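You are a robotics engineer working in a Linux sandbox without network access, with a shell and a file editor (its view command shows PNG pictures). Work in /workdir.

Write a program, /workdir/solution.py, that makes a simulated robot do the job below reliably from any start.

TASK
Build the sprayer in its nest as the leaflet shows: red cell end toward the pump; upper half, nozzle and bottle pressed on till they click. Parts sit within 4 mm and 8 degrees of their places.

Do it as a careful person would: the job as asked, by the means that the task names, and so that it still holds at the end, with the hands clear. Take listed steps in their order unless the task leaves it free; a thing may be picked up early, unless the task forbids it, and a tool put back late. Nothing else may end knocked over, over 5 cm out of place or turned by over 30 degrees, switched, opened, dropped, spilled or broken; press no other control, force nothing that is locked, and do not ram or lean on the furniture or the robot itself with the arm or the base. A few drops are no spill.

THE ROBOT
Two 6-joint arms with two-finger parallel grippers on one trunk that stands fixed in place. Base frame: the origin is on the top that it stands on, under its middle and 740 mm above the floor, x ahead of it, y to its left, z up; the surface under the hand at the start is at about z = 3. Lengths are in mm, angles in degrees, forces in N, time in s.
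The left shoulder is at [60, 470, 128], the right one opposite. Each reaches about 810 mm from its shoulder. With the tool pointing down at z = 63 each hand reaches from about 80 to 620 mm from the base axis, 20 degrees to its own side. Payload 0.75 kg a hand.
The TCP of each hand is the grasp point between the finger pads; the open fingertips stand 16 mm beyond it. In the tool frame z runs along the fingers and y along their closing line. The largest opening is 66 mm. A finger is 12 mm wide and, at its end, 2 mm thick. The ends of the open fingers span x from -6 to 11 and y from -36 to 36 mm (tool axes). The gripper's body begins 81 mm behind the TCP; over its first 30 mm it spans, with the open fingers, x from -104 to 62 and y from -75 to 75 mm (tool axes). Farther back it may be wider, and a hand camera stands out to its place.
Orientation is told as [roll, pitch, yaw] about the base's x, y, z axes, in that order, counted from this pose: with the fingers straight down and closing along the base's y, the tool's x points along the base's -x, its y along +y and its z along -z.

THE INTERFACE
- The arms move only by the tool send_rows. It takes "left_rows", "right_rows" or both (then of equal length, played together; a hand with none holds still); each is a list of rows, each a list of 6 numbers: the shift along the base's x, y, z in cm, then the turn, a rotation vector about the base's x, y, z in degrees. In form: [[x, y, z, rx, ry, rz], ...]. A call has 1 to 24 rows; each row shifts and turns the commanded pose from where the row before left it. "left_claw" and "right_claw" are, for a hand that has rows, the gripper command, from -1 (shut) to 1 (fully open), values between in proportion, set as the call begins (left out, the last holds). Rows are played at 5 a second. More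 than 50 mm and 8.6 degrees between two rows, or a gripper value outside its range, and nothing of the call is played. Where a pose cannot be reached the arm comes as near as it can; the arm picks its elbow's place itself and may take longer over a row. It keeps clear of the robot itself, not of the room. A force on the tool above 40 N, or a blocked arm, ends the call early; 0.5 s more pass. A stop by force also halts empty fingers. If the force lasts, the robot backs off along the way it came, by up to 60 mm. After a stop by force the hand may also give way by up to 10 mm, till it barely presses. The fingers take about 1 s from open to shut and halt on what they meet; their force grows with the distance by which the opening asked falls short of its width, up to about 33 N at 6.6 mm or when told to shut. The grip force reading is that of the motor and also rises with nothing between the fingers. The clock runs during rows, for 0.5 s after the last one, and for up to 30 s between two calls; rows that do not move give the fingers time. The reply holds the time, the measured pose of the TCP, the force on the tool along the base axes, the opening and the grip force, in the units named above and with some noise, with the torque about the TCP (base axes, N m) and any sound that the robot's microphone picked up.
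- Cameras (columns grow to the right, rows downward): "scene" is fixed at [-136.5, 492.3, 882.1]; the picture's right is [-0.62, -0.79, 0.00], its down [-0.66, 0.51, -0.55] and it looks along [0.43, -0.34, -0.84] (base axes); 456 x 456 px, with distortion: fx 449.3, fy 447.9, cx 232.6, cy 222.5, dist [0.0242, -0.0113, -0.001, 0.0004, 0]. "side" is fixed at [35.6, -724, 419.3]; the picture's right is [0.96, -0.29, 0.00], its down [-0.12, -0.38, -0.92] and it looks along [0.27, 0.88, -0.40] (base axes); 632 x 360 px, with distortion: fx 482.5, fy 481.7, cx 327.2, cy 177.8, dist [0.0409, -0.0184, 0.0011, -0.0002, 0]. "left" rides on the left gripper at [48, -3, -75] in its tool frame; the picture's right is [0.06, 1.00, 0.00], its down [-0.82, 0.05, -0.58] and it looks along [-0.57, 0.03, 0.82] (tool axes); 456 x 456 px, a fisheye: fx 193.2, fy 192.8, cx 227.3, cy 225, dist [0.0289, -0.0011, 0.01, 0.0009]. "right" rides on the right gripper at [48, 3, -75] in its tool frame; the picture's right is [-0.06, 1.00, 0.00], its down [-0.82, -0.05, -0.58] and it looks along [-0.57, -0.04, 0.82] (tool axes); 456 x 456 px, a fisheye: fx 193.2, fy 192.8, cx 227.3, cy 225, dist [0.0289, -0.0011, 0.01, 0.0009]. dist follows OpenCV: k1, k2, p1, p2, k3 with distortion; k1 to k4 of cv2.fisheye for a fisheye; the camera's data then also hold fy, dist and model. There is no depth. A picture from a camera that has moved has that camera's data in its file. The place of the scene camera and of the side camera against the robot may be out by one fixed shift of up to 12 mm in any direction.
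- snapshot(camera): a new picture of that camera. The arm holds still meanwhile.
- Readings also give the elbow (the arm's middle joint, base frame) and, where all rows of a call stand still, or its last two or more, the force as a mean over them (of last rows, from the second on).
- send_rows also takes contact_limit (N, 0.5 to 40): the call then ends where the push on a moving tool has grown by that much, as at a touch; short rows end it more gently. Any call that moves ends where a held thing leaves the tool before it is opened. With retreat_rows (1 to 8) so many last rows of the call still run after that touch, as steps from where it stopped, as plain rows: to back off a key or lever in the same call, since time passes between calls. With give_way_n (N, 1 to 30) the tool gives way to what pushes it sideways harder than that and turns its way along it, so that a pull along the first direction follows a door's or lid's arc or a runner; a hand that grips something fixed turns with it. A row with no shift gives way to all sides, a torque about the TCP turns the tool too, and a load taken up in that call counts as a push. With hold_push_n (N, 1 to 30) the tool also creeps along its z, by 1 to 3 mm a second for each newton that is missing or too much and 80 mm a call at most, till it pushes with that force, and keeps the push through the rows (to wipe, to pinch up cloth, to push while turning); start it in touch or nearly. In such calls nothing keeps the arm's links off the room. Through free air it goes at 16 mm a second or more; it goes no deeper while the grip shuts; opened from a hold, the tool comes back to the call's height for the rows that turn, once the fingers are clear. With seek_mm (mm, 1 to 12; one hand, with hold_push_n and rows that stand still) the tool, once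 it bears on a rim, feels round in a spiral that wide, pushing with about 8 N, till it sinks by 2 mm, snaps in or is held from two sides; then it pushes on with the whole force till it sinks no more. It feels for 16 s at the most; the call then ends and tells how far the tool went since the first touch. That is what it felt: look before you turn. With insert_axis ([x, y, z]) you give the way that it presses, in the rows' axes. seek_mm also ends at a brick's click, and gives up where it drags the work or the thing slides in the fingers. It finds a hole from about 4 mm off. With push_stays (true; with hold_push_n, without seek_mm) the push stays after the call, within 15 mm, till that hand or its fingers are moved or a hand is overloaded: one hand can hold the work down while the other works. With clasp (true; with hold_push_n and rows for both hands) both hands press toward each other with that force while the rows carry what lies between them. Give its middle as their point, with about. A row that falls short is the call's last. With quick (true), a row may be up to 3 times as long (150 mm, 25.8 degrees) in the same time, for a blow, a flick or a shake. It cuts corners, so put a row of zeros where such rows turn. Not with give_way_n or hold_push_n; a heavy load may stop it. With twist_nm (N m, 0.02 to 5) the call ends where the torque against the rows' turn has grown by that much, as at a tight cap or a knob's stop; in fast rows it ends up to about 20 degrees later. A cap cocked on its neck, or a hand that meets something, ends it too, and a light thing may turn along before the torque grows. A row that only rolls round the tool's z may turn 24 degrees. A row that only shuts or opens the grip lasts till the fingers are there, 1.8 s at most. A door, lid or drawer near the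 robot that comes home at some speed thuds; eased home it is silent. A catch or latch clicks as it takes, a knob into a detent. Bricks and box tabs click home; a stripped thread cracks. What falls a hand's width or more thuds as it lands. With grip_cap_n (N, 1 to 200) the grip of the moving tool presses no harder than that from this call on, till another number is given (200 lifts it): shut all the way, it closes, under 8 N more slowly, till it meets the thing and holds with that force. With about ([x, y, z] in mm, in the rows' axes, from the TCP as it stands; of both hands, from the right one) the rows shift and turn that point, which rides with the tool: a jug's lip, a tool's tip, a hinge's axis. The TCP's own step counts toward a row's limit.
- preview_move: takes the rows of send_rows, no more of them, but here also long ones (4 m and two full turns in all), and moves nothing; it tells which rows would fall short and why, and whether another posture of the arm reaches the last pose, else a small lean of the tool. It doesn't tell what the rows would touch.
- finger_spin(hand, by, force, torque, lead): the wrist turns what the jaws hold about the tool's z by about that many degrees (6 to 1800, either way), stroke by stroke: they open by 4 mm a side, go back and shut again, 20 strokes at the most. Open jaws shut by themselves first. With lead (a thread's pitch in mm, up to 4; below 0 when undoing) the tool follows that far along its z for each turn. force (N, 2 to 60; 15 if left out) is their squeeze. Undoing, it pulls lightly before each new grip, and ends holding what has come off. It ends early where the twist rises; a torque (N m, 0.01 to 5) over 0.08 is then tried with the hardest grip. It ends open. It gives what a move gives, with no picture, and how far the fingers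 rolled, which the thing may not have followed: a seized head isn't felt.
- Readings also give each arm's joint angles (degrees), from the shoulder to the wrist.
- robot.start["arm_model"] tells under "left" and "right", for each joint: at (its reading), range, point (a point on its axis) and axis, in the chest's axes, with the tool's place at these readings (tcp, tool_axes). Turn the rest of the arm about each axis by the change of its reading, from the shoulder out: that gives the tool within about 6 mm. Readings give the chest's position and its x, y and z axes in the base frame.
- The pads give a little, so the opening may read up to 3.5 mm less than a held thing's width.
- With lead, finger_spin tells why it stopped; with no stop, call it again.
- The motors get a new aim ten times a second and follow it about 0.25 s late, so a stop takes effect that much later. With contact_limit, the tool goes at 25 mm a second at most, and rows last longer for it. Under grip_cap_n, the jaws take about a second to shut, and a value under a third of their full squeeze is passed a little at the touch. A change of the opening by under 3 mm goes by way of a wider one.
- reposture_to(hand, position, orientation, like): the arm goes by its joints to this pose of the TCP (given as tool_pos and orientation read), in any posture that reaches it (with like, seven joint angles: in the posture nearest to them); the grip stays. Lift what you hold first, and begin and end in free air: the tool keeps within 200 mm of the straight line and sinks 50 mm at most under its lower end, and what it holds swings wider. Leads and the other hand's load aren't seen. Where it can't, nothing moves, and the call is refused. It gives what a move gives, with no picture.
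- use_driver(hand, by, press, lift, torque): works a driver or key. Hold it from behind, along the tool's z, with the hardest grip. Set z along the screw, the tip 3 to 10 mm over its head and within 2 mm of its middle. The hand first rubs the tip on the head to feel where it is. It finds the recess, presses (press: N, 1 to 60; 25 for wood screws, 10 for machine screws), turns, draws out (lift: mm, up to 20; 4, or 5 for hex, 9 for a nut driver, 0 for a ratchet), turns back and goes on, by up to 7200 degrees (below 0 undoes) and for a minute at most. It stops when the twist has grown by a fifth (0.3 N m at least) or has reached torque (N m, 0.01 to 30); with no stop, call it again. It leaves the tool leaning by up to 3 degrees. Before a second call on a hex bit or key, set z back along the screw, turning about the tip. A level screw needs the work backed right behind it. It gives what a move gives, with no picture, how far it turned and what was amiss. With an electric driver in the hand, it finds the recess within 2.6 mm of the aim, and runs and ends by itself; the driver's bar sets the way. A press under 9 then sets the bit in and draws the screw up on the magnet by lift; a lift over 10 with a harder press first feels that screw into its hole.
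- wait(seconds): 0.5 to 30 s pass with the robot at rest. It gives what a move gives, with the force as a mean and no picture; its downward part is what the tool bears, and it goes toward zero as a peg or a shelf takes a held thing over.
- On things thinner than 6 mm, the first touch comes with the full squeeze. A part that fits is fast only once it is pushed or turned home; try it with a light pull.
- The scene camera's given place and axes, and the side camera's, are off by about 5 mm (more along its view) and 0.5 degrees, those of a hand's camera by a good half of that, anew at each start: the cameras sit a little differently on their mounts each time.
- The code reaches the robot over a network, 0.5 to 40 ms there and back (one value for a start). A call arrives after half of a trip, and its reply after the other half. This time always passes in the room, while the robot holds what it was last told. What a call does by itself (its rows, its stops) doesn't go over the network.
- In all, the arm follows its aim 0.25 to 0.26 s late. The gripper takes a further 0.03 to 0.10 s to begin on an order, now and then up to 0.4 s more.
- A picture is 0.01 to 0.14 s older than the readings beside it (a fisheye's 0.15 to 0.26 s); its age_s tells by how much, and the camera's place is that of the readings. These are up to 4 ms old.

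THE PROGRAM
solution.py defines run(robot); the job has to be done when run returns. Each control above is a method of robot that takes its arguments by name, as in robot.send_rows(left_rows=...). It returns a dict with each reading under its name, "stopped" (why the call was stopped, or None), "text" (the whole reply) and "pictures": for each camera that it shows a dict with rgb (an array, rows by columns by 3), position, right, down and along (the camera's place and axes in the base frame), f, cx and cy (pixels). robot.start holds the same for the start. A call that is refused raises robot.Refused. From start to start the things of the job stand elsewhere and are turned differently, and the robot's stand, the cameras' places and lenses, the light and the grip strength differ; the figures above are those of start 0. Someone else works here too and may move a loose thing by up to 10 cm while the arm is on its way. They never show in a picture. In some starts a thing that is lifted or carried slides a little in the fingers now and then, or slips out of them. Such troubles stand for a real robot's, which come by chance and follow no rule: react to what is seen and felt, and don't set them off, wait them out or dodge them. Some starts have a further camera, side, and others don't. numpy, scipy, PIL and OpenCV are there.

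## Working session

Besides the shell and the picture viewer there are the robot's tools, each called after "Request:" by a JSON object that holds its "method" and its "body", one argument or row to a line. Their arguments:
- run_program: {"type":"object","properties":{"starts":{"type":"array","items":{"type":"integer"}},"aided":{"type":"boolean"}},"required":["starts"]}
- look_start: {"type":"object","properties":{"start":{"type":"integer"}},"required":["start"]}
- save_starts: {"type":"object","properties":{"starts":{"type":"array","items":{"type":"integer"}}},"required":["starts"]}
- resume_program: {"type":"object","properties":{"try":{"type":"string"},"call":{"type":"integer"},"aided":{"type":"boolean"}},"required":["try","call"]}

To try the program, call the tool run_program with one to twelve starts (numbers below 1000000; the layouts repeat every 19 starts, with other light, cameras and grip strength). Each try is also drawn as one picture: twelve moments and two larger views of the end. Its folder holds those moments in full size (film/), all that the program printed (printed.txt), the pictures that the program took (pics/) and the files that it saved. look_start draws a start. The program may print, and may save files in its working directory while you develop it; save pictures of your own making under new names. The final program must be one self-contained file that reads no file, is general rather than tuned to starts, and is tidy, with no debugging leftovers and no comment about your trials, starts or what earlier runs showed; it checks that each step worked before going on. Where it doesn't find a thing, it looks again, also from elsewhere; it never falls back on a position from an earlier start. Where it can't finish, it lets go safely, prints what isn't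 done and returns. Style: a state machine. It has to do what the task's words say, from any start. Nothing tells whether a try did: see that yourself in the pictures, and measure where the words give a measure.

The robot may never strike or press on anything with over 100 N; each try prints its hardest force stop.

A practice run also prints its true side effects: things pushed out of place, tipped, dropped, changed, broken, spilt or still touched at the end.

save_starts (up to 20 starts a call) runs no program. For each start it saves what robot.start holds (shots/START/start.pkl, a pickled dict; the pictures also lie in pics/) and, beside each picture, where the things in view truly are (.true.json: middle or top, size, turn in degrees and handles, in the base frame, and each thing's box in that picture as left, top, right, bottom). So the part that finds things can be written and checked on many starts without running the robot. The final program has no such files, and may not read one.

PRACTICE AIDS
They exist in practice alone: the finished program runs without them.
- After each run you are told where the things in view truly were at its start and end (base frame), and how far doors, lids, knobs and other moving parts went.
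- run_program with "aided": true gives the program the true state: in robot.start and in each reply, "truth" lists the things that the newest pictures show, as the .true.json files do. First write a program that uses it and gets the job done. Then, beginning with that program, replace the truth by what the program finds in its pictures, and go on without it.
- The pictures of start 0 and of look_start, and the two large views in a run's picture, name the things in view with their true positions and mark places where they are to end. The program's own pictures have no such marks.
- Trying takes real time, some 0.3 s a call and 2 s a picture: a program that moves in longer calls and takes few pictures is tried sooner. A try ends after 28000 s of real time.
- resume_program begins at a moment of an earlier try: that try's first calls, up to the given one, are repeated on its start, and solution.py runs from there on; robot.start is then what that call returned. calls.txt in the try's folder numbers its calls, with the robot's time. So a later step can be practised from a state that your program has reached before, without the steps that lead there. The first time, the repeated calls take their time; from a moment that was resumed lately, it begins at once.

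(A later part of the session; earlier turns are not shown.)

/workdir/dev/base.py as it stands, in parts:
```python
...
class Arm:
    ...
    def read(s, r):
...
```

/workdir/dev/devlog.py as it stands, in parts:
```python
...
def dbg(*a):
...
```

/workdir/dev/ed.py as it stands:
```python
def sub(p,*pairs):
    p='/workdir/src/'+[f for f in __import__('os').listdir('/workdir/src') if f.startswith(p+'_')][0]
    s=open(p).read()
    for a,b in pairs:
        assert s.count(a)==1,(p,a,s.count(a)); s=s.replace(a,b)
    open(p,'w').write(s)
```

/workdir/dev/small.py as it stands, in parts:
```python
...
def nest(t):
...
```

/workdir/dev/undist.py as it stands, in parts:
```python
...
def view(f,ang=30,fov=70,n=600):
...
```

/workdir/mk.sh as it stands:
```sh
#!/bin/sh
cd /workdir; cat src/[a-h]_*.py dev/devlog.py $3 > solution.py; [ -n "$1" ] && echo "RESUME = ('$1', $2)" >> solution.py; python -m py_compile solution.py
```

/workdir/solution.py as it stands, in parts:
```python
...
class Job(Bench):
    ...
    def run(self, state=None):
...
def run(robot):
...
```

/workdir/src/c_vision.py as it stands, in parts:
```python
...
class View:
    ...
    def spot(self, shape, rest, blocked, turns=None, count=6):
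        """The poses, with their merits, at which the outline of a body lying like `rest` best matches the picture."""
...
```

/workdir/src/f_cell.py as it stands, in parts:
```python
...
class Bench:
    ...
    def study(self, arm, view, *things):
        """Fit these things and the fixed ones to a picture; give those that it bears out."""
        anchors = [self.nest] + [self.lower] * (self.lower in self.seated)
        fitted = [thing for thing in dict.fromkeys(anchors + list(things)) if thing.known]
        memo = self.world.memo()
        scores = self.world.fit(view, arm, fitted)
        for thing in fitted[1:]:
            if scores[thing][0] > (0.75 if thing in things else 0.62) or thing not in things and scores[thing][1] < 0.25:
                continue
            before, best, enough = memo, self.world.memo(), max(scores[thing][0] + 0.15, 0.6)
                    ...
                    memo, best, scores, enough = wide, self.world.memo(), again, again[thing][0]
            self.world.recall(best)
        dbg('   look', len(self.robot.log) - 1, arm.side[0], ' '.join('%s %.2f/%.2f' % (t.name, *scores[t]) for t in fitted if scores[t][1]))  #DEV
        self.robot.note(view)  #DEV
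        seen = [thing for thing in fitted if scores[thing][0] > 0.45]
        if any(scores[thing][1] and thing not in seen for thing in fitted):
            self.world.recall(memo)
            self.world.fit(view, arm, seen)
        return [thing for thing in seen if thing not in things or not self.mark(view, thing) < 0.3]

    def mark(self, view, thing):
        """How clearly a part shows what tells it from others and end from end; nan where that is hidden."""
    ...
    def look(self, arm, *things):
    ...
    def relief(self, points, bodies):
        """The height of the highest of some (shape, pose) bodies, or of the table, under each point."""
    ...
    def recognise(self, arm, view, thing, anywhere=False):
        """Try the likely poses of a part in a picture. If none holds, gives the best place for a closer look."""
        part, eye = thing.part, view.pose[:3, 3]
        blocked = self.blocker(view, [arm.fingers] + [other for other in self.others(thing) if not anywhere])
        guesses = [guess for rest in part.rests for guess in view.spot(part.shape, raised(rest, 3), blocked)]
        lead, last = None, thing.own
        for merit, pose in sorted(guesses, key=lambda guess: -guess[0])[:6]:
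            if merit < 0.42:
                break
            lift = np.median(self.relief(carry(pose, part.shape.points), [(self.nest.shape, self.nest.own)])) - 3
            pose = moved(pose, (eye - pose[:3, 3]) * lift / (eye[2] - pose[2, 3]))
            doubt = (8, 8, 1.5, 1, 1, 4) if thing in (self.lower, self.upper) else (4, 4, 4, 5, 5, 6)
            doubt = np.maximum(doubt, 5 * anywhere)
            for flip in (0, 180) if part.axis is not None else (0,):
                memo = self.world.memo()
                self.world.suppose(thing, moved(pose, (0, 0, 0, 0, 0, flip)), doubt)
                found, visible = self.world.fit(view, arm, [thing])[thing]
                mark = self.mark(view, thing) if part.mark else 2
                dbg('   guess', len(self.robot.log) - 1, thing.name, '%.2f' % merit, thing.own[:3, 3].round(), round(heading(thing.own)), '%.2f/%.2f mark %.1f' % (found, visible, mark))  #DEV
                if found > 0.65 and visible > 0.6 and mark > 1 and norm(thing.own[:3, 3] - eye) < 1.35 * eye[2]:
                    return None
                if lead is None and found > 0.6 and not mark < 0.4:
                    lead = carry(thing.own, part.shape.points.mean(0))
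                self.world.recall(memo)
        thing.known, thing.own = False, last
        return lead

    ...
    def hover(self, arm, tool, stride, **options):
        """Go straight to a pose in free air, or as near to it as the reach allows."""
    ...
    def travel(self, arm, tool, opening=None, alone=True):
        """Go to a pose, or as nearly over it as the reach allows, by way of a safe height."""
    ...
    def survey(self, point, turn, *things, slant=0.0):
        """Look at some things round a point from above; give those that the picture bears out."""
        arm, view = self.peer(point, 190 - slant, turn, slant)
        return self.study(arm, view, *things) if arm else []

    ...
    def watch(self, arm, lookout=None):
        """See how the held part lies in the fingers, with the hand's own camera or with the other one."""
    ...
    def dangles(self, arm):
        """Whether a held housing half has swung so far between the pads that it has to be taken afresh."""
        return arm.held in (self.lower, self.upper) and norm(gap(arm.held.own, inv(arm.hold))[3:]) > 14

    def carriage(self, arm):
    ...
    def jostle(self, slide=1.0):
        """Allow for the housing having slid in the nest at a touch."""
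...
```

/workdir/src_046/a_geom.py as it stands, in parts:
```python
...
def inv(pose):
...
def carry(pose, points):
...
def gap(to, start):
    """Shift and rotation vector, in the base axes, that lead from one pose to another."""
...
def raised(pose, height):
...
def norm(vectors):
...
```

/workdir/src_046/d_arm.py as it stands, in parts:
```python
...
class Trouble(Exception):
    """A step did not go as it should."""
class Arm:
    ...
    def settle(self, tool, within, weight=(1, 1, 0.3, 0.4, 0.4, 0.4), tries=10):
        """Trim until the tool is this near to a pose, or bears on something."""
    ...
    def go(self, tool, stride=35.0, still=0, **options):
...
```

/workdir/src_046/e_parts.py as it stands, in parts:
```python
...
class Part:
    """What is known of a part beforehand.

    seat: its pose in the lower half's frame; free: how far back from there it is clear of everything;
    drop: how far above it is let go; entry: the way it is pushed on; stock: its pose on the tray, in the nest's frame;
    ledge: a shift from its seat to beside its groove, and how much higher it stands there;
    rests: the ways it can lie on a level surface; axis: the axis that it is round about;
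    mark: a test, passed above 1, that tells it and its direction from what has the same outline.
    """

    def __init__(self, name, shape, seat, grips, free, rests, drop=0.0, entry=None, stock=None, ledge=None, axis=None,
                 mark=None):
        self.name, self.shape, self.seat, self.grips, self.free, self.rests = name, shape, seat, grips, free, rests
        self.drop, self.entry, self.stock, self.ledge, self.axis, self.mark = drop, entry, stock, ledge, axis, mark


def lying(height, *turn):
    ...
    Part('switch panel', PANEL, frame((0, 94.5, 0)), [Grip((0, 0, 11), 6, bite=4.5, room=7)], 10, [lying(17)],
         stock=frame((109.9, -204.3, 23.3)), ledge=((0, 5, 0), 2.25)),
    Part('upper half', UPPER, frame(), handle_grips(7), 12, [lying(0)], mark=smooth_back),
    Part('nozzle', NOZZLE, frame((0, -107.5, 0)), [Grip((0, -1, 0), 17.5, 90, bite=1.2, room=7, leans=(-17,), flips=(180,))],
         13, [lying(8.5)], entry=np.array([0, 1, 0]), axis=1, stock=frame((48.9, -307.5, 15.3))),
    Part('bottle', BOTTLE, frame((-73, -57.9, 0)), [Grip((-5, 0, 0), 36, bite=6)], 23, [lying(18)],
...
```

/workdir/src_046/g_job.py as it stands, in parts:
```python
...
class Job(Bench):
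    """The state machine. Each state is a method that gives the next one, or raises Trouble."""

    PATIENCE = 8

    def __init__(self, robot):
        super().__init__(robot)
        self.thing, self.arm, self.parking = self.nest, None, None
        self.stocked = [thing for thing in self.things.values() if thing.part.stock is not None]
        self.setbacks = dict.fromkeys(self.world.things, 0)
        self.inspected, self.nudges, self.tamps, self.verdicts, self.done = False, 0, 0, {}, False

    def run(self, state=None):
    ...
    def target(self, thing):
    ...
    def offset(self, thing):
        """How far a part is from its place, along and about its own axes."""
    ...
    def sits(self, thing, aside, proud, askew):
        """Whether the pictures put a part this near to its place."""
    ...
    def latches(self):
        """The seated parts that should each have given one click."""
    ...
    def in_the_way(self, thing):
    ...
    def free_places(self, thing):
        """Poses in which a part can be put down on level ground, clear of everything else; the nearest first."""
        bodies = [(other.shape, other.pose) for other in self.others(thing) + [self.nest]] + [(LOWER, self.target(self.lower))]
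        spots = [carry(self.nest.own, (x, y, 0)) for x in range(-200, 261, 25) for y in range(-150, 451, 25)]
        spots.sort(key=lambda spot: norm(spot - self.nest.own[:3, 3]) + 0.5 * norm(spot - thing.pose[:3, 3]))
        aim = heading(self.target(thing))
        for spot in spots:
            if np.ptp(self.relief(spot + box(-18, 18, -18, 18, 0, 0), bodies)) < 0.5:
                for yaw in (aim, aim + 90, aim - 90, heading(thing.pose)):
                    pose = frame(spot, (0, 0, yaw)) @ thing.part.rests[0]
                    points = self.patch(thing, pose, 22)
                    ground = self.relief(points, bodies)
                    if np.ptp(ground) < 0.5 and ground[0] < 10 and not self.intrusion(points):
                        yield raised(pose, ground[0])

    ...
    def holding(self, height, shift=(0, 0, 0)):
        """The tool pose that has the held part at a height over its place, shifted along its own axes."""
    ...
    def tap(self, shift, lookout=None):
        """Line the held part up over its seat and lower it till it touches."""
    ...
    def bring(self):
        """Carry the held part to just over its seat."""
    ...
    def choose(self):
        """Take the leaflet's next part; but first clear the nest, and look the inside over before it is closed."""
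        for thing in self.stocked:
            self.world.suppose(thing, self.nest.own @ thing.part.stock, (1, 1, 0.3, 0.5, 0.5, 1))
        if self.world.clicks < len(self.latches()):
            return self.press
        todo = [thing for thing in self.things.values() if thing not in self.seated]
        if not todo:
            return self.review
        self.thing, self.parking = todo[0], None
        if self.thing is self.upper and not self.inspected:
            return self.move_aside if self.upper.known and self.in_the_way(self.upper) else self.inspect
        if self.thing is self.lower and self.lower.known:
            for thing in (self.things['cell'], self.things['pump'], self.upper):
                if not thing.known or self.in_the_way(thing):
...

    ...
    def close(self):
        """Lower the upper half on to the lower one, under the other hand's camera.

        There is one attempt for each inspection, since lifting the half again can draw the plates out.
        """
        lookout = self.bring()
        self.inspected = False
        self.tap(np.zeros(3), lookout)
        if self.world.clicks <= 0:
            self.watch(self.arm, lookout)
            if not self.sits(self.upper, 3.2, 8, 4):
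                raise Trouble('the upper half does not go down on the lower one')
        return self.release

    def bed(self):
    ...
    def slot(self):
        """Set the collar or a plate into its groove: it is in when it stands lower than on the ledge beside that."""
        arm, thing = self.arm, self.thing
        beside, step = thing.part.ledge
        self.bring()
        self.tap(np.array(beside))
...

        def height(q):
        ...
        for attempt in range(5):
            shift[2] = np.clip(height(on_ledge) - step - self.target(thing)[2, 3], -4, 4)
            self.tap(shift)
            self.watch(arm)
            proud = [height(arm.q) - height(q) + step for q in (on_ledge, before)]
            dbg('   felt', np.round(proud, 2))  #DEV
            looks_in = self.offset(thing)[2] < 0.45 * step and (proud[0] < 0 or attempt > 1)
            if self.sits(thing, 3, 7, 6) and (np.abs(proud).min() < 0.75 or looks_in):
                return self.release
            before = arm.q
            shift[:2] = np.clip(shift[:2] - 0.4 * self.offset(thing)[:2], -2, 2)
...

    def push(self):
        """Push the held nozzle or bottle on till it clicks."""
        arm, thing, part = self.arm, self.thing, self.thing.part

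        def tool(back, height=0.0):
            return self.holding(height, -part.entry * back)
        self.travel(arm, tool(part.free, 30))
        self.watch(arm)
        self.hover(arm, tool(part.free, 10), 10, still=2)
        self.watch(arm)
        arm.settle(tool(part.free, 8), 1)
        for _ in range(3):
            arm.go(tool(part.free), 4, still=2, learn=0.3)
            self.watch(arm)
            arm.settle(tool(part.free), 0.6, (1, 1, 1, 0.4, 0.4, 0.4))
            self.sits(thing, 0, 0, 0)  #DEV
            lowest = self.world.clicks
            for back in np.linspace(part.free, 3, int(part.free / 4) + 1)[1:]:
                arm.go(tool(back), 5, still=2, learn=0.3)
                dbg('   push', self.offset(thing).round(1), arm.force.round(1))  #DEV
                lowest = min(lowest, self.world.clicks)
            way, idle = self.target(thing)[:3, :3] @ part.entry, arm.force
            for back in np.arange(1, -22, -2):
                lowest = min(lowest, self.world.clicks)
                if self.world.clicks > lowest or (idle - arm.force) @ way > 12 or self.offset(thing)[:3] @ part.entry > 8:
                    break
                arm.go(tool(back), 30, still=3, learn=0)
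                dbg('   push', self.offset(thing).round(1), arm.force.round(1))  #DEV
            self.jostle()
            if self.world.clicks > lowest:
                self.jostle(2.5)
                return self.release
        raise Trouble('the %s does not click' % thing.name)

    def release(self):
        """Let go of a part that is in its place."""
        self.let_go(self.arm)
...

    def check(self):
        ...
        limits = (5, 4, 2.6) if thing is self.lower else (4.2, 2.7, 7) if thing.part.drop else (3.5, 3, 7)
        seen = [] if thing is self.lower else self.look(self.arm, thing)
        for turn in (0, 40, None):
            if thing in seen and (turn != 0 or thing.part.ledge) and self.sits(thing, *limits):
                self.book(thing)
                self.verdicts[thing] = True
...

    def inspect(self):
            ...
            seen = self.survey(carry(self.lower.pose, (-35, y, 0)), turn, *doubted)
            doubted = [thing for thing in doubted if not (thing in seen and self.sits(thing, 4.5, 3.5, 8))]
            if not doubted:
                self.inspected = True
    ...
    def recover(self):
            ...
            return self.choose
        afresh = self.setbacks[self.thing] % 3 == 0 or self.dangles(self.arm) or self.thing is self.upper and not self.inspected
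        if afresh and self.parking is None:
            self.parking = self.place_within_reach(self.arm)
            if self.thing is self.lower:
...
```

```bash
cd /workdir; python - <<'EOF'
exec(open('dev/ed.py').read())
sub('e',("ledge=((0, 5, 0), 2.25))","ledge=((0, 15, 0), -2.7))"),
("    ledge: a shift from its seat to beside its groove, and how much higher it stands there;","    ledge: a shift from its seat to level ground beside its groove, and how much higher it stands there;"),
("         13, [lying(8.5)], entry","         19, [lying(8.5)], entry"))
sub('f',('''        """Fit these things and the fixed ones to a picture; give those that it bears out."""''','''        """Fit these things and the fixed ones to a picture; give those that it bears out, with their scores."""'''),
("        return [thing for thing in seen if thing not in things or not self.mark(view, thing) < 0.3]","        return {thing: scores[thing][0] for thing in seen if thing not in things or not self.mark(view, thing) < 0.3}"),
("        return self.study(arm, view, *things) if arm else []","        return self.study(arm, view, *things) if arm else {}"),
("""        guesses = [guess for rest in part.rests for guess in view.spot(part.shape, raised(rest, 3), blocked)]
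""","""        heights = (3, 34) if anywhere and thing is self.upper else (3,)
        guesses = [(*guess, height) for height in heights for guess in view.spot(part.shape, raised(part.rest, height), blocked)]
"""),
("        for merit, pose in sorted(guesses, key=lambda guess: -guess[0])[:6]:","        for merit, pose, height in sorted(guesses, key=lambda guess: -guess[0])[:6]:"),
("""            lift = np.median(self.relief(carry(pose, part.shape.points), [(self.nest.shape, self.nest.own)])) - 3
""","""            lift = max(np.median(self.relief(carry(pose, part.shape.points), [(self.nest.shape, self.nest.own)])) - height, -3)
"""),
('''        """Whether a held housing half has swung so far between the pads that it has to be taken afresh."""
        return arm.held in (self.lower, self.upper) and norm(gap(arm.held.own, inv(arm.hold))[3:]) > 14
''','''        """Whether the held part has swung so far between the pads that it has to be taken afresh."""
        swing = gap(inv(arm.held.own), arm.hold)[3:] * arm.held.freedom[3:]
        return not (arm.held.part.drop or arm.held.part.ledge) and norm(swing) > 14
'''))
import re
s=open('src/e_parts.py').read()
s=re.sub(r"\[(lying\([^\]]*\))\]",r"\1",s).replace("free, rests, drop","free, rest, drop").replace("self.free, self.rests = name, shape, seat, grips, free, rests","self.free, self.rest = name, shape, seat, grips, free, rest").replace("rests: the ways it can lie on a level surface","rest: how it lies on a level surface")
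open('src/e_parts.py','w').write(s)
sub('g',("thing.part.rests[0]","thing.part.rest"),
("""            return self.move_aside if self.upper.known and self.in_the_way(self.upper) else self.inspect
""","""            return self.find if not self.upper.known else self.move_aside if self.in_the_way(self.upper) else self.inspect
"""),
('''        """Lower the upper half on to the lower one, under the other hand's camera.

        There is one attempt for each inspection, since lifting the half again can draw the plates out.
        """
        lookout = self.bring()
        self.inspected = False
        self.tap(np.zeros(3), lookout)
        if self.world.clicks <= 0:
            self.watch(self.arm, lookout)
            if not self.sits(self.upper, 3.2, 8, 4):
                raise Trouble('the upper half does not go down on the lower one')
        return self.release
''','''        """Lower the upper half on to the lower one, under the other hand's camera, till it sinks over the plates."""
        lookout, aim = self.bring(), np.array([-0.2, 0.8, 0])
        self.inspected, shift = False, aim.copy()
        for attempt in range(4):
            self.tap(shift, lookout)
            if self.world.clicks > 0:
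                return self.release
            self.watch(self.arm, lookout)
            if self.sits(self.upper, 3.2, 4.8 if attempt < 3 else 8, 4):
                return self.release
            shift[:2] = np.clip(shift + 0.5 * (aim - self.offset(self.upper)[:3]), -2.5, 2.5)[:2]
        raise Trouble('the upper half does not go down on the lower one')
'''),
('''        """Set the collar or a plate into its groove: it is in when it stands lower than on the ledge beside that."""
        arm, thing = self.arm, self.thing
        beside, step = thing.part.ledge
''','''        """Set the collar or a plate into its groove. Its height there is felt against that on the ground beside it."""
        arm, thing = self.arm, self.thing
        beside, step = thing.part.ledge
'''),
("""            shift[2] = np.clip(height(on_ledge) - step - self.target(thing)[2, 3], -4, 4)
""","""            shift[2] = np.clip(height(on_ledge) - step - self.target(thing)[2, 3], -2.5, 4)
"""),
("""            proud = [height(arm.q) - height(q) + step for q in (on_ledge, before)]
            dbg('   felt', np.round(proud, 2))  #DEV
            looks_in = self.offset(thing)[2] < 0.45 * step and (proud[0] < 0 or attempt > 1)
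            if self.sits(thing, 3, 7, 6) and (np.abs(proud).min() < 0.75 or looks_in):
                return self.release
""","""            proud, sunk = height(arm.q) - height(on_ledge) + step, height(before) - height(arm.q)
            dbg('   felt', round(proud, 2), round(sunk, 2))  #DEV
            looks_in = self.offset(thing)[2] < 1 and (proud < 0 or attempt > 1)
            if self.sits(thing, 3, 7, 6) and (abs(proud) < 0.75 or attempt and abs(sunk - self.GROOVE) < 0.75 or looks_in):
                return self.release
"""),
("    PATIENCE = 8\n","    PATIENCE, GROOVE = 8, 2.2\n"))
s=open('src/g_job.py').read()
a=s.index('    def push(self):'); b=s.index('    def release(self):')
s=s[:a]+'''    def push(self):
        """Push the held nozzle or bottle on till it clicks; one that meets a rim is drawn back and lined up again."""
        arm, thing, part = self.arm, self.thing, self.thing.part

        def tool(back, height=0.3):
            return self.holding(height, -part.entry * back)
        self.travel(arm, tool(part.free, 30))
        self.watch(arm)
        self.hover(arm, tool(part.free, 10), 10, still=2)
        self.watch(arm)
        arm.settle(tool(part.free, 8), 1)
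        for _ in range(3):
            arm.go(tool(part.free), 4, still=2, learn=0.3)
            self.watch(arm)
            arm.settle(tool(part.free), 0.6, (1, 1, 1, 0.4, 0.4, 0.4))
            self.sits(thing, 0, 0, 0)  #DEV
            for back in np.linspace(part.free, 3, round(part.free / 3.5))[1:]:
                arm.go(tool(back), 5, still=2, learn=0.4)
                dbg('   push', self.offset(thing).round(1), arm.force.round(1))  #DEV
            way, idle = self.target(thing)[:3, :3] @ part.entry, arm.force
            for back in np.arange(1, -22, -2):
                off = self.offset(thing)[:3]
                astray = (idle - arm.force) @ way > 12 or off @ part.entry > 8 or abs(off[2]) > 3.3
                if astray or self.world.clicks != len(self.latches()):
                    break
                arm.go(tool(back), 30, still=3, learn=0)
                dbg('   push', self.offset(thing).round(1), arm.force.round(1))  #DEV
            self.jostle(2.5)
            if self.world.clicks > len(self.latches()):
                return self.release
            if self.world.clicks < len(self.latches()):
                raise Trouble('a latch has come undone')
        raise Trouble('the %s does not click' % thing.name)

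'''+s[b:]
open('src/g_job.py','w').write(s)
sub('g',("""        seen = [] if thing is self.lower else self.look(self.arm, thing)
        for turn in (0, 40, None):
            if thing in seen and (turn != 0 or thing.part.ledge) and self.sits(thing, *limits):
""","""        seen = self.look(self.arm, thing) if thing is not self.lower else {}
        for turn, enough in ((0, 0.8 if thing.part.ledge else 1), (40, 0.6), (-40, 0.6), (None, 0.55)):
            if seen.get(thing, 0) > enough and self.sits(thing, *limits):
"""),
("""            doubted = [thing for thing in doubted if not (thing in seen and self.sits(thing, 4.5, 3.5, 8))]
""","""            doubted = [thing for thing in doubted if not (seen.get(thing, 0) > 0.55 and self.sits(thing, 4.5, 3.5, 8))]
"""),
("""        afresh = self.setbacks[self.thing] % 3 == 0 or self.dangles(self.arm) or self.thing is self.upper and not self.inspected
        if afresh and self.parking is None:
""","""        undone = self.world.clicks < len(self.latches()) or self.thing is self.upper and not self.inspected
        if self.parking is None and (undone or self.dangles(self.arm) or self.setbacks[self.thing] % 3 == 0):
"""))
EOF
grep -n "rests\|lying(" src/*.py | head -20; sed -n '/def check/,/def inspect/p' src/g_job.py
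```

```text
src/e_parts.py:81:def lying(height, *turn):
src/e_parts.py:92:    Part('lower half', LOWER, frame(), handle_grips(-6.5), 20, lying(20.5, 0, -2.45, 0), mark=ribs),
src/e_parts.py:93:    Part('cell', CELL, frame((-98.8, 80.3, -5)), rod_grips(14.3, 3.5, 9), 12, lying(7.2), drop=7, axis=0, mark=red_end),
src/e_parts.py:94:    Part('pump', PUMP, frame((0, 12, 0), (0, 0, -90)), rod_grips(24, 4, 12), 13, lying(12), drop=5, axis=0,
src/e_parts.py:96:    Part('collar', COLLAR, frame((-26.7, -57.9, 0)), [Grip((0, 0, 7), 22.6, 90, room=6)], 10, lying(13.2), axis=0,
src/e_parts.py:98:    Part('muzzle plate', MUZZLE, frame((0, -95, 0)), [Grip((0, 0, 11), 4.9, bite=4.5, room=7)], 10, lying(17),
src/e_parts.py:100:    Part('switch panel', PANEL, frame((0, 94.5, 0)), [Grip((0, 0, 11), 6, bite=4.5, room=7)], 10, lying(17),
src/e_parts.py:102:    Part('upper half', UPPER, frame(), handle_grips(7), 12, lying(0), mark=smooth_back),
src/e_parts.py:104:         19, lying(8.5), entry=np.array([0, 1, 0]), axis=1, stock=frame((48.9, -307.5, 15.3))),
src/e_parts.py:105:    Part('bottle', BOTTLE, frame((-73, -57.9, 0)), [Grip((-5, 0, 0), 36, bite=6)], 23, lying(18),
    def check(self):
        """See that the part that was let go lies in its seat. A click is proof enough."""
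        thing = self.thing
        self.jostle()
        self.world.suppose(thing, self.target(thing), (2.5, 2.5, 3, 6, 6, 4) if thing.part.drop else np.full(6, 2))
        if thing is self.upper or thing.part.entry is not None:
            self.book(thing)
            return self.press if thing is self.upper else self.choose
        limits = (5, 4, 2.6) if thing is self.lower else (4.2, 2.7, 7) if thing.part.drop else (3.5, 3, 7)
        seen = self.look(self.arm, thing) if thing is not self.lower else {}
        for turn, enough in ((0, 0.8 if thing.part.ledge else 1), (40, 0.6), (-40, 0.6), (None, 0.55)):
            if seen.get(thing, 0) > enough and self.sits(thing, *limits):
                self.book(thing)
                self.verdicts[thing] = True
                return self.choose
            if turn is not None:
                seen = self.survey(carry(thing.pose, thing.shape.points.mean(0)), turn, thing, slant=22 * bool(thing.part.drop))
        thing.known = thing in seen
        if thing.known and thing.part.drop and self.tamps < 2 and self.sits(thing, 6, 9, 16):
            return self.tamp
        self.verdicts[thing] = False
        raise Trouble('the %s does not lie in its seat' % thing.name)

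    def inspect(self):
```

```bash
cd /workdir; python - <<'EOF'
exec(open('dev/ed.py').read())
sub('g',("round(part.free / 3.5))","round(part.free / 3))"))
EOF
./mk.sh; python - <<'EOF'
import subprocess
print(subprocess.run('python -m pyflakes solution.py',shell=True,capture_output=True,text=True).stdout[:1500])
EOF
timeout 100 python dev/dataset.py 046_start42 2>&1 | tail -3
```

```text
stopped AssertionError((154, 'snapshot'))
046_start42 30 154 479
```

Request:
{"method": "run_program", "body": {
  "starts": [48,49,50,52,53,55,56,57,58,59,60,61],
  "aided": true
}}

```text
start 48: the program ran to its end; ended at 703 s after 534 calls; force stops 0; side effects: none; picture: runs/048_start48/film.png
truly, at the start (base frame, mm): lower housing half middle [163.0, 250.0, 8.0], turned -59.0 degrees; sprayer pump middle [345.0, -429.0, 12.0], turned 30.0 degrees; purple battery cell middle [337.0, -168.0, 12.0], turned -40.0 degrees; flanged bottle collar middle [230.0, -261.0, 20.0], turned -90.0 degrees; black-keyed switch panel middle [395.0, -224.0, 23.0], turned 0.0 degrees; muzzle plate middle [395.0, -301.0, 23.0], turned 0.0 degrees; upper housing half middle [482.0, 336.0, 10.0], turned 66.0 degrees; spray nozzle middle [334.0, -327.0, 15.0], turned 0.0 degrees; sprayer bottle middle [239.0, -322.0, 24.0], turned -90.0 degrees; sprayer leaflet middle [559.0, -212.0, 133.0], turned -84.0 degrees
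truly, at the end (base frame, mm): lower housing half middle [284.0, -20.0, 18.0], turned -89.0 degrees; sprayer pump middle [343.0, -24.0, 28.0], turned -89.0 degrees; purple battery cell middle [245.0, 59.0, 23.0], turned -91.0 degrees; flanged bottle collar middle [317.0, -78.0, 28.0], turned -90.0 degrees; black-keyed switch panel middle [342.0, 74.0, 28.0], turned 0.0 degrees; muzzle plate middle [345.0, -119.0, 28.0], turned 1.0 degrees; upper housing half middle [284.0, -21.0, 38.0], turned -89.0 degrees; spray nozzle middle [345.0, -128.0, 27.0], turned 0.0 degrees; sprayer bottle middle [271.0, -78.0, 27.0], turned -90.0 degrees; sprayer leaflet middle [559.0, -212.0, 133.0], turned -84.0 degrees
The sprayer is built.

start 49: the program ran to its end; ended at 732 s after 403 calls; force stops 0; side effects: none; picture: runs/048_start49/film.png
truly, at the start (base frame, mm): lower housing half middle [259.0, 277.0, 8.0], turned -96.0 degrees; sprayer pump middle [360.0, -369.0, 12.0], turned 90.0 degrees; purple battery cell middle [286.0, -7.0, 15.0], turned 163.0 degrees; flanged bottle collar middle [230.0, -211.0, 20.0], turned -90.0 degrees; black-keyed switch panel middle [395.0, -174.0, 23.0], turned 0.0 degrees; muzzle plate middle [395.0, -251.0, 23.0], turned 0.0 degrees; upper housing half middle [544.0, 236.0, 10.0], turned 91.0 degrees; spray nozzle middle [334.0, -277.0, 15.0], turned 0.0 degrees; sprayer bottle middle [239.0, -272.0, 24.0], turned -90.0 degrees; sprayer leaflet middle [557.0, -106.0, 133.0], turned -91.0 degrees
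truly, at the end (base frame, mm): lower housing half middle [284.0, 32.0, 18.0], turned -90.0 degrees; sprayer pump middle [344.0, 28.0, 28.0], turned -90.0 degrees; purple battery cell middle [246.0, 112.0, 23.0], turned -90.0 degrees; flanged bottle collar middle [317.0, -26.0, 28.0], turned -90.0 degrees; black-keyed switch panel middle [343.0, 126.0, 28.0], turned 1.0 degrees; muzzle plate middle [345.0, -67.0, 28.0], turned 0.0 degrees; upper housing half middle [544.0, 236.0, 10.0], turned 91.0 degrees; spray nozzle middle [334.0, -277.0, 15.0], turned 0.0 degrees; sprayer bottle middle [239.0, -272.0, 24.0], turned -90.0 degrees; sprayer leaflet middle [557.0, -106.0, 133.0], turned -91.0 degrees
Setback: the pump is not where it was
Setback: the upper half lies where no hand can take it
Setback: the upper half lies where no hand can take it
Setback: the upper half lies where no hand can take it
Setback: the upper half lies where no hand can take it
Setback: the upper half lies where no hand can take it
Setback: the upper half lies where no hand can take it
Setback: the upper half lies where no hand can take it
Setback: the upper half lies where no hand can take it
Setback: the upper half lies where no hand can take it
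Not done: upper half, nozzle, bottle

start 50: the program ran to its end; ended at 666 s after 512 calls; force stops 0; side effects: none; picture: runs/048_start50/film.png
truly, at the start (base frame, mm): lower housing half middle [345.0, 250.0, 8.0], turned -55.0 degrees; sprayer pump middle [99.0, -108.0, 12.0], turned -34.0 degrees; purple battery cell middle [293.0, -87.0, 15.0], turned 179.0 degrees; flanged bottle collar middle [280.0, -261.0, 20.0], turned -90.0 degrees; black-keyed switch panel middle [445.0, -224.0, 23.0], turned 0.0 degrees; muzzle plate middle [445.0, -301.0, 23.0], turned 0.0 degrees; upper housing half middle [611.0, 258.0, 10.0], turned 81.0 degrees; spray nozzle middle [384.0, -327.0, 15.0], turned 0.0 degrees; sprayer bottle middle [289.0, -322.0, 24.0], turned -90.0 degrees; sprayer leaflet middle [615.0, -108.0, 133.0], turned -93.0 degrees
truly, at the end (base frame, mm): lower housing half middle [334.0, -21.0, 18.0], turned -89.0 degrees; purple battery cell middle [294.0, 58.0, 23.0], turned -89.0 degrees; flanged bottle collar middle [367.0, -78.0, 28.0], turned -91.0 degrees; black-keyed switch panel middle [392.0, 74.0, 28.0], turned 1.0 degrees; muzzle plate middle [395.0, -119.0, 28.0], turned 1.0 degrees; upper housing half middle [333.0, -21.0, 38.0], turned -89.0 degrees; spray nozzle middle [395.0, -128.0, 27.0], turned 0.0 degrees; sprayer bottle middle [321.0, -78.0, 27.0], turned -90.0 degrees
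The sprayer is built.

start 52: the program ran to its end; ended at 777 s after 535 calls; force stops 0; side effects: none; picture: runs/048_start52/film.png
truly, at the start (base frame, mm): lower housing half middle [219.0, 317.0, 8.0], turned -98.0 degrees; sprayer pump middle [267.0, -96.0, 20.0], turned -116.0 degrees; purple battery cell middle [181.0, -362.0, 7.0], turned -112.0 degrees; flanged bottle collar middle [180.0, -211.0, 20.0], turned -90.0 degrees; black-keyed switch panel middle [345.0, -175.0, 23.0], turned 0.0 degrees; muzzle plate middle [345.0, -251.0, 23.0], turned 0.0 degrees; upper housing half middle [468.0, 330.0, 10.0], turned 22.0 degrees; spray nozzle middle [284.0, -277.0, 15.0], turned 0.0 degrees; sprayer bottle middle [189.0, -272.0, 24.0], turned -90.0 degrees; sprayer leaflet middle [498.0, -26.0, 133.0], turned -87.0 degrees
truly, at the end (base frame, mm): lower housing half middle [234.0, 30.0, 18.0], turned -89.0 degrees; sprayer pump middle [293.0, 28.0, 28.0], turned -89.0 degrees; purple battery cell middle [192.0, 110.0, 23.0], turned -87.0 degrees; flanged bottle collar middle [267.0, -27.0, 28.0], turned -90.0 degrees; black-keyed switch panel middle [292.0, 125.0, 28.0], turned 1.0 degrees; muzzle plate middle [294.0, -68.0, 28.0], turned 0.0 degrees; upper housing half middle [233.0, 30.0, 38.0], turned -90.0 degrees; spray nozzle middle [294.0, -78.0, 27.0], turned 0.0 degrees; sprayer bottle middle [221.0, -27.0, 27.0], turned -90.0 degrees; sprayer leaflet middle [498.0, -26.0, 133.0], turned -87.0 degrees
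Setback: the lower half has swung in the fingers
The sprayer is built.

start 53: the program ran to its end; ended at 663 s after 476 calls; force stops 0; side effects: none; picture: runs/048_start53/film.png
truly, at the start (base frame, mm): lower housing half middle [141.0, 260.0, 8.0], turned -71.0 degrees; sprayer pump middle [200.0, -77.0, 20.0], turned 127.0 degrees; purple battery cell middle [267.0, -357.0, 7.0], turned -45.0 degrees; flanged bottle collar middle [180.0, -211.0, 20.0], turned -90.0 degrees; black-keyed switch panel middle [345.0, -175.0, 23.0], turned 0.0 degrees; muzzle plate middle [345.0, -251.0, 23.0], turned 0.0 degrees; upper housing half middle [505.0, 313.0, 10.0], turned 22.0 degrees; spray nozzle middle [284.0, -277.0, 15.0], turned 0.0 degrees; sprayer bottle middle [189.0, -272.0, 24.0], turned -90.0 degrees; sprayer leaflet middle [519.0, -96.0, 133.0], turned -86.0 degrees
truly, at the end (base frame, mm): lower housing half middle [234.0, 30.0, 18.0], turned -90.0 degrees; sprayer pump middle [294.0, 28.0, 28.0], turned -89.0 degrees; purple battery cell middle [196.0, 111.0, 23.0], turned -91.0 degrees; flanged bottle collar middle [268.0, -28.0, 28.0], turned -89.0 degrees; black-keyed switch panel middle [293.0, 124.0, 28.0], turned 0.0 degrees; muzzle plate middle [295.0, -69.0, 28.0], turned 0.0 degrees; upper housing half middle [235.0, 30.0, 38.0], turned -89.0 degrees; spray nozzle middle [295.0, -77.0, 28.0], turned 0.0 degrees; sprayer bottle middle [222.0, -28.0, 27.0], turned -89.0 degrees; sprayer leaflet middle [519.0, -96.0, 133.0], turned -86.0 degrees
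Setback: the nozzle is not where it was
The sprayer is built.

start 55: the program ran to its end; ended at 455 s after 259 calls; force stops 0; side effects: none; picture: runs/048_start55/film.png
truly, at the start (base frame, mm): lower housing half middle [277.0, 322.0, 8.0], turned -112.0 degrees; sprayer pump middle [357.0, 67.0, 20.0], turned 143.0 degrees; purple battery cell middle [440.0, -129.0, 13.0], turned -79.0 degrees; flanged bottle collar middle [280.0, -211.0, 20.0], turned -90.0 degrees; black-keyed switch panel middle [445.0, -174.0, 23.0], turned 0.0 degrees; muzzle plate middle [445.0, -251.0, 23.0], turned 0.0 degrees; upper housing half middle [527.0, 366.0, 10.0], turned -89.0 degrees; spray nozzle middle [384.0, -277.0, 15.0], turned 0.0 degrees; sprayer bottle middle [289.0, -272.0, 24.0], turned -90.0 degrees; sprayer leaflet middle [610.0, -74.0, 133.0], turned -86.0 degrees
truly, at the end (base frame, mm): lower housing half middle [335.0, 31.0, 18.0], turned -90.0 degrees; sprayer pump middle [16.0, -75.0, 12.0], turned -77.0 degrees; purple battery cell middle [295.0, 111.0, 23.0], turned -88.0 degrees; flanged bottle collar middle [280.0, -211.0, 20.0], turned -90.0 degrees; black-keyed switch panel middle [445.0, -174.0, 23.0], turned 0.0 degrees; muzzle plate middle [445.0, -251.0, 23.0], turned 0.0 degrees; upper housing half middle [527.0, 366.0, 10.0], turned -89.0 degrees; spray nozzle middle [384.0, -277.0, 15.0], turned 0.0 degrees; sprayer bottle middle [289.0, -272.0, 24.0], turned -90.0 degrees
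Setback: the left arm was stopped: stopped in row 24 (left hand): the held thing left the tool; the commanded pose is now the measured one
Setback: the left arm was stopped: stopped in row 8 (left hand): the held thing left the tool; the commanded pose is now the measured one
The pump was not found.
Not done: pump, collar, muzzle plate, switch panel, upper half, nozzle, bottle

start 56: the program ran to its end; ended at 688 s after 508 calls; force stops 0; side effects: none; picture: runs/048_start56/film.png
truly, at the start (base frame, mm): lower housing half middle [314.0, 220.0, 8.0], turned -117.0 degrees; sprayer pump middle [425.0, -482.0, 12.0], turned -144.0 degrees; purple battery cell middle [218.0, -239.0, 13.0], turned 59.0 degrees; flanged bottle collar middle [280.0, -311.0, 20.0], turned -90.0 degrees; black-keyed switch panel middle [445.0, -274.0, 23.0], turned 0.0 degrees; muzzle plate middle [445.0, -351.0, 23.0], turned 0.0 degrees; upper housing half middle [590.0, 349.0, 10.0], turned -153.0 degrees; spray nozzle middle [385.0, -377.0, 15.0], turned 0.0 degrees; sprayer bottle middle [289.0, -372.0, 24.0], turned -90.0 degrees; sprayer leaflet middle [605.0, -201.0, 133.0], turned -88.0 degrees
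truly, at the end (base frame, mm): lower housing half middle [334.0, -68.0, 18.0], turned -89.0 degrees; sprayer pump middle [393.0, -68.0, 28.0], turned -89.0 degrees; purple battery cell middle [293.0, 13.0, 23.0], turned -90.0 degrees; flanged bottle collar middle [368.0, -126.0, 28.0], turned -89.0 degrees; black-keyed switch panel middle [391.0, 27.0, 28.0], turned 1.0 degrees; muzzle plate middle [395.0, -166.0, 28.0], turned 1.0 degrees; upper housing half middle [334.0, -68.0, 38.0], turned -89.0 degrees; spray nozzle middle [395.0, -175.0, 28.0], turned 0.0 degrees; sprayer bottle middle [322.0, -126.0, 27.0], turned -89.0 degrees; sprayer leaflet middle [605.0, -201.0, 133.0], turned -88.0 degrees
truly, parts that move: door lever turns from 0 (shut) to 40 (open) degrees: -0 at the start, -0 to -0 on the way, -0 at the end
The sprayer is built.

start 57: the program ran to its end; ended at 187 s after 97 calls; force stops 0; side effects: none; picture: runs/048_start57/film.png
truly, at the start (base frame, mm): lower housing half middle [160.0, 266.0, 8.0], turned -68.0 degrees; sprayer pump middle [370.0, -110.0, 12.0], turned -8.0 degrees; purple battery cell middle [309.0, 49.0, 15.0], turned -113.0 degrees; flanged bottle collar middle [230.0, -211.0, 20.0], turned -90.0 degrees; black-keyed switch panel middle [395.0, -175.0, 23.0], turned 0.0 degrees; muzzle plate middle [395.0, -251.0, 23.0], turned 0.0 degrees; upper housing half middle [445.0, 387.0, 10.0], turned -85.0 degrees; spray nozzle middle [334.0, -277.0, 15.0], turned 0.0 degrees; sprayer bottle middle [239.0, -272.0, 24.0], turned -90.0 degrees; sprayer leaflet middle [552.0, -105.0, 133.0], turned -88.0 degrees
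truly, at the end (base frame, mm): lower housing half middle [160.0, 266.0, 8.0], turned -68.0 degrees; sprayer pump middle [370.0, -110.0, 12.0], turned -8.0 degrees; purple battery cell middle [261.0, -18.0, 15.0], turned -90.0 degrees; flanged bottle collar middle [230.0, -211.0, 20.0], turned -90.0 degrees; black-keyed switch panel middle [395.0, -175.0, 23.0], turned 0.0 degrees; muzzle plate middle [395.0, -251.0, 23.0], turned 0.0 degrees; upper housing half middle [445.0, 387.0, 10.0], turned -85.0 degrees; spray nozzle middle [334.0, -277.0, 15.0], turned 0.0 degrees; sprayer bottle middle [239.0, -272.0, 24.0], turned -90.0 degrees; sprayer leaflet middle [552.0, -105.0, 133.0], turned -88.0 degrees
Setback: the pump is not where it was
Setback: the pump is not where it was
Setback: the pump is not where it was
Setback: the pump is not where it was
Setback: the pump is not where it was
Setback: the pump is not where it was
Setback: the pump is not where it was
Setback: the pump is not where it was
Setback: the pump is not where it was
Not done: lower half, cell, pump, collar, muzzle plate, switch panel, upper half, nozzle, bottle

start 58: the program ran to its end; ended at 618 s after 465 calls; force stops 0; side effects: none; picture: runs/048_start58/film.png
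truly, at the start (base frame, mm): lower housing half middle [142.0, 186.0, 8.0], turned -64.0 degrees; sprayer pump middle [96.0, -175.0, 12.0], turned 114.0 degrees; purple battery cell middle [303.0, -473.0, 7.0], turned -128.0 degrees; flanged bottle collar middle [230.0, -261.0, 20.0], turned -90.0 degrees; black-keyed switch panel middle [395.0, -224.0, 23.0], turned 0.0 degrees; muzzle plate middle [395.0, -301.0, 23.0], turned 0.0 degrees; upper housing half middle [470.0, 399.0, 10.0], turned 76.0 degrees; spray nozzle middle [334.0, -327.0, 15.0], turned 0.0 degrees; sprayer bottle middle [239.0, -322.0, 24.0], turned -90.0 degrees; sprayer leaflet middle [560.0, -90.0, 133.0], turned -92.0 degrees
truly, at the end (base frame, mm): lower housing half middle [284.0, -20.0, 18.0], turned -89.0 degrees; sprayer pump middle [343.0, -21.0, 28.0], turned -89.0 degrees; purple battery cell middle [241.0, 59.0, 23.0], turned -89.0 degrees; flanged bottle collar middle [317.0, -77.0, 28.0], turned -91.0 degrees; black-keyed switch panel middle [341.0, 75.0, 28.0], turned 1.0 degrees; muzzle plate middle [345.0, -118.0, 28.0], turned 1.0 degrees; upper housing half middle [284.0, -20.0, 38.0], turned -89.0 degrees; spray nozzle middle [345.0, -128.0, 27.0], turned 1.0 degrees; sprayer bottle middle [271.0, -77.0, 27.0], turned -90.0 degrees; sprayer leaflet middle [560.0, -90.0, 133.0], turned -92.0 degrees
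truly, parts that move: door lever turns from 0 (shut) to 40 (open) degrees: -0 at the start, -0 to -0 on the way, -0 at the end
The sprayer is built.

start 59: the program ran to its end; ended at 583 s after 427 calls; force stops 0; side effects: none; picture: runs/048_start59/film.png
truly, at the start (base frame, mm): lower housing half middle [178.0, 266.0, 8.0], turned -66.0 degrees; sprayer pump middle [124.0, -123.0, 12.0], turned 116.0 degrees; purple battery cell middle [299.0, 99.0, 15.0], turned 109.0 degrees; flanged bottle collar middle [230.0, -261.0, 20.0], turned -90.0 degrees; black-keyed switch panel middle [395.0, -224.0, 23.0], turned 0.0 degrees; muzzle plate middle [395.0, -301.0, 23.0], turned 0.0 degrees; upper housing half middle [491.0, 354.0, 10.0], turned 136.0 degrees; spray nozzle middle [334.0, -327.0, 15.0], turned 0.0 degrees; sprayer bottle middle [239.0, -322.0, 24.0], turned -90.0 degrees; sprayer leaflet middle [574.0, -178.0, 133.0], turned -92.0 degrees
truly, at the end (base frame, mm): lower housing half middle [284.0, -21.0, 18.0], turned -89.0 degrees; sprayer pump middle [343.0, -24.0, 28.0], turned -89.0 degrees; purple battery cell middle [245.0, 58.0, 23.0], turned -89.0 degrees; flanged bottle collar middle [317.0, -78.0, 28.0], turned -90.0 degrees; black-keyed switch panel middle [342.0, 73.0, 28.0], turned 1.0 degrees; muzzle plate middle [344.0, -119.0, 28.0], turned 1.0 degrees; upper housing half middle [283.0, -21.0, 38.0], turned -90.0 degrees; spray nozzle middle [344.0, -128.0, 28.0], turned 0.0 degrees; sprayer bottle middle [271.0, -78.0, 27.0], turned -90.0 degrees; sprayer leaflet middle [574.0, -178.0, 133.0], turned -92.0 degrees
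truly, parts that move: door lever turns from 0 (shut) to 40 (open) degrees: -0 at the start, -0 to -0 on the way, -0 at the end
The sprayer is built.

start 60: the program ran to its end; ended at 770 s after 546 calls; force stops 0; side effects: none; picture: runs/048_start60/film.png
truly, at the start (base frame, mm): lower housing half middle [207.0, 248.0, 8.0], turned -96.0 degrees; sprayer pump middle [154.0, -172.0, 18.0], turned 110.0 degrees; purple battery cell middle [276.0, -406.0, 7.0], turned -86.0 degrees; flanged bottle collar middle [130.0, -261.0, 20.0], turned -90.0 degrees; black-keyed switch panel middle [295.0, -224.0, 23.0], turned 0.0 degrees; muzzle plate middle [295.0, -301.0, 23.0], turned 0.0 degrees; upper housing half middle [448.0, 301.0, 10.0], turned 175.0 degrees; spray nozzle middle [234.0, -327.0, 15.0], turned 0.0 degrees; sprayer bottle middle [139.0, -322.0, 24.0], turned -90.0 degrees; sprayer leaflet middle [468.0, -129.0, 133.0], turned -93.0 degrees
truly, at the end (base frame, mm): lower housing half middle [184.0, -20.0, 18.0], turned -89.0 degrees; sprayer pump middle [243.0, -21.0, 28.0], turned -89.0 degrees; purple battery cell middle [143.0, 62.0, 23.0], turned -93.0 degrees; flanged bottle collar middle [217.0, -77.0, 28.0], turned -90.0 degrees; black-keyed switch panel middle [242.0, 75.0, 28.0], turned 1.0 degrees; muzzle plate middle [244.0, -118.0, 28.0], turned 1.0 degrees; upper housing half middle [183.0, -20.0, 38.0], turned -90.0 degrees; spray nozzle middle [244.0, -127.0, 27.0], turned 0.0 degrees; sprayer bottle middle [171.0, -77.0, 27.0], turned -90.0 degrees; sprayer leaflet middle [468.0, -129.0, 133.0], turned -93.0 degrees
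Setback: the cell does not lie in its seat
Setback: the right arm was stopped: out of reach
Setback: the right arm was stopped: out of reach
The sprayer is built.

start 61: the program ran to its end; ended at 868 s after 631 calls; force stops 0; side effects: none; picture: runs/048_start61/film.png
truly, at the start (base frame, mm): lower housing half middle [136.0, 232.0, 8.0], turned -82.0 degrees; sprayer pump middle [136.0, -8.0, 20.0], turned 155.0 degrees; purple battery cell middle [240.0, -54.0, 15.0], turned 10.0 degrees; flanged bottle collar middle [180.0, -261.0, 20.0], turned -90.0 degrees; black-keyed switch panel middle [345.0, -225.0, 23.0], turned 0.0 degrees; muzzle plate middle [345.0, -301.0, 23.0], turned 0.0 degrees; upper housing half middle [389.0, 254.0, 10.0], turned -8.0 degrees; spray nozzle middle [284.0, -327.0, 15.0], turned 0.0 degrees; sprayer bottle middle [189.0, -322.0, 24.0], turned -90.0 degrees; sprayer leaflet middle [513.0, -187.0, 133.0], turned -87.0 degrees
truly, at the end (base frame, mm): lower housing half middle [233.0, -20.0, 18.0], turned -90.0 degrees; sprayer pump middle [292.0, -24.0, 28.0], turned -90.0 degrees; purple battery cell middle [195.0, 60.0, 23.0], turned -91.0 degrees; flanged bottle collar middle [266.0, -78.0, 28.0], turned 90.0 degrees; black-keyed switch panel middle [299.0, 97.0, 12.0], turned -3.0 degrees; muzzle plate middle [291.0, -120.0, 28.0], turned -1.0 degrees; upper housing half middle [389.0, 254.0, 10.0], turned -8.0 degrees; spray nozzle middle [284.0, -327.0, 15.0], turned 0.0 degrees; sprayer bottle middle [189.0, -322.0, 24.0], turned -90.0 degrees; sprayer leaflet middle [513.0, -187.0, 133.0], turned -87.0 degrees
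Setback: the switch panel does not lie in the fingers as it should
Setback: the muzzle plate has left its seat
Setback: the muzzle plate is not where it was
Setback: the switch panel has left its seat
Setback: the switch panel is not where it was
Setback: the switch panel is not where it was
Setback: the switch panel is not where it was
Setback: the switch panel is not where it was
Setback: the switch panel is not where it was
Setback: the switch panel is not where it was
Setback: the switch panel is not where it was
Not done: switch panel, upper half, nozzle, bottle
```

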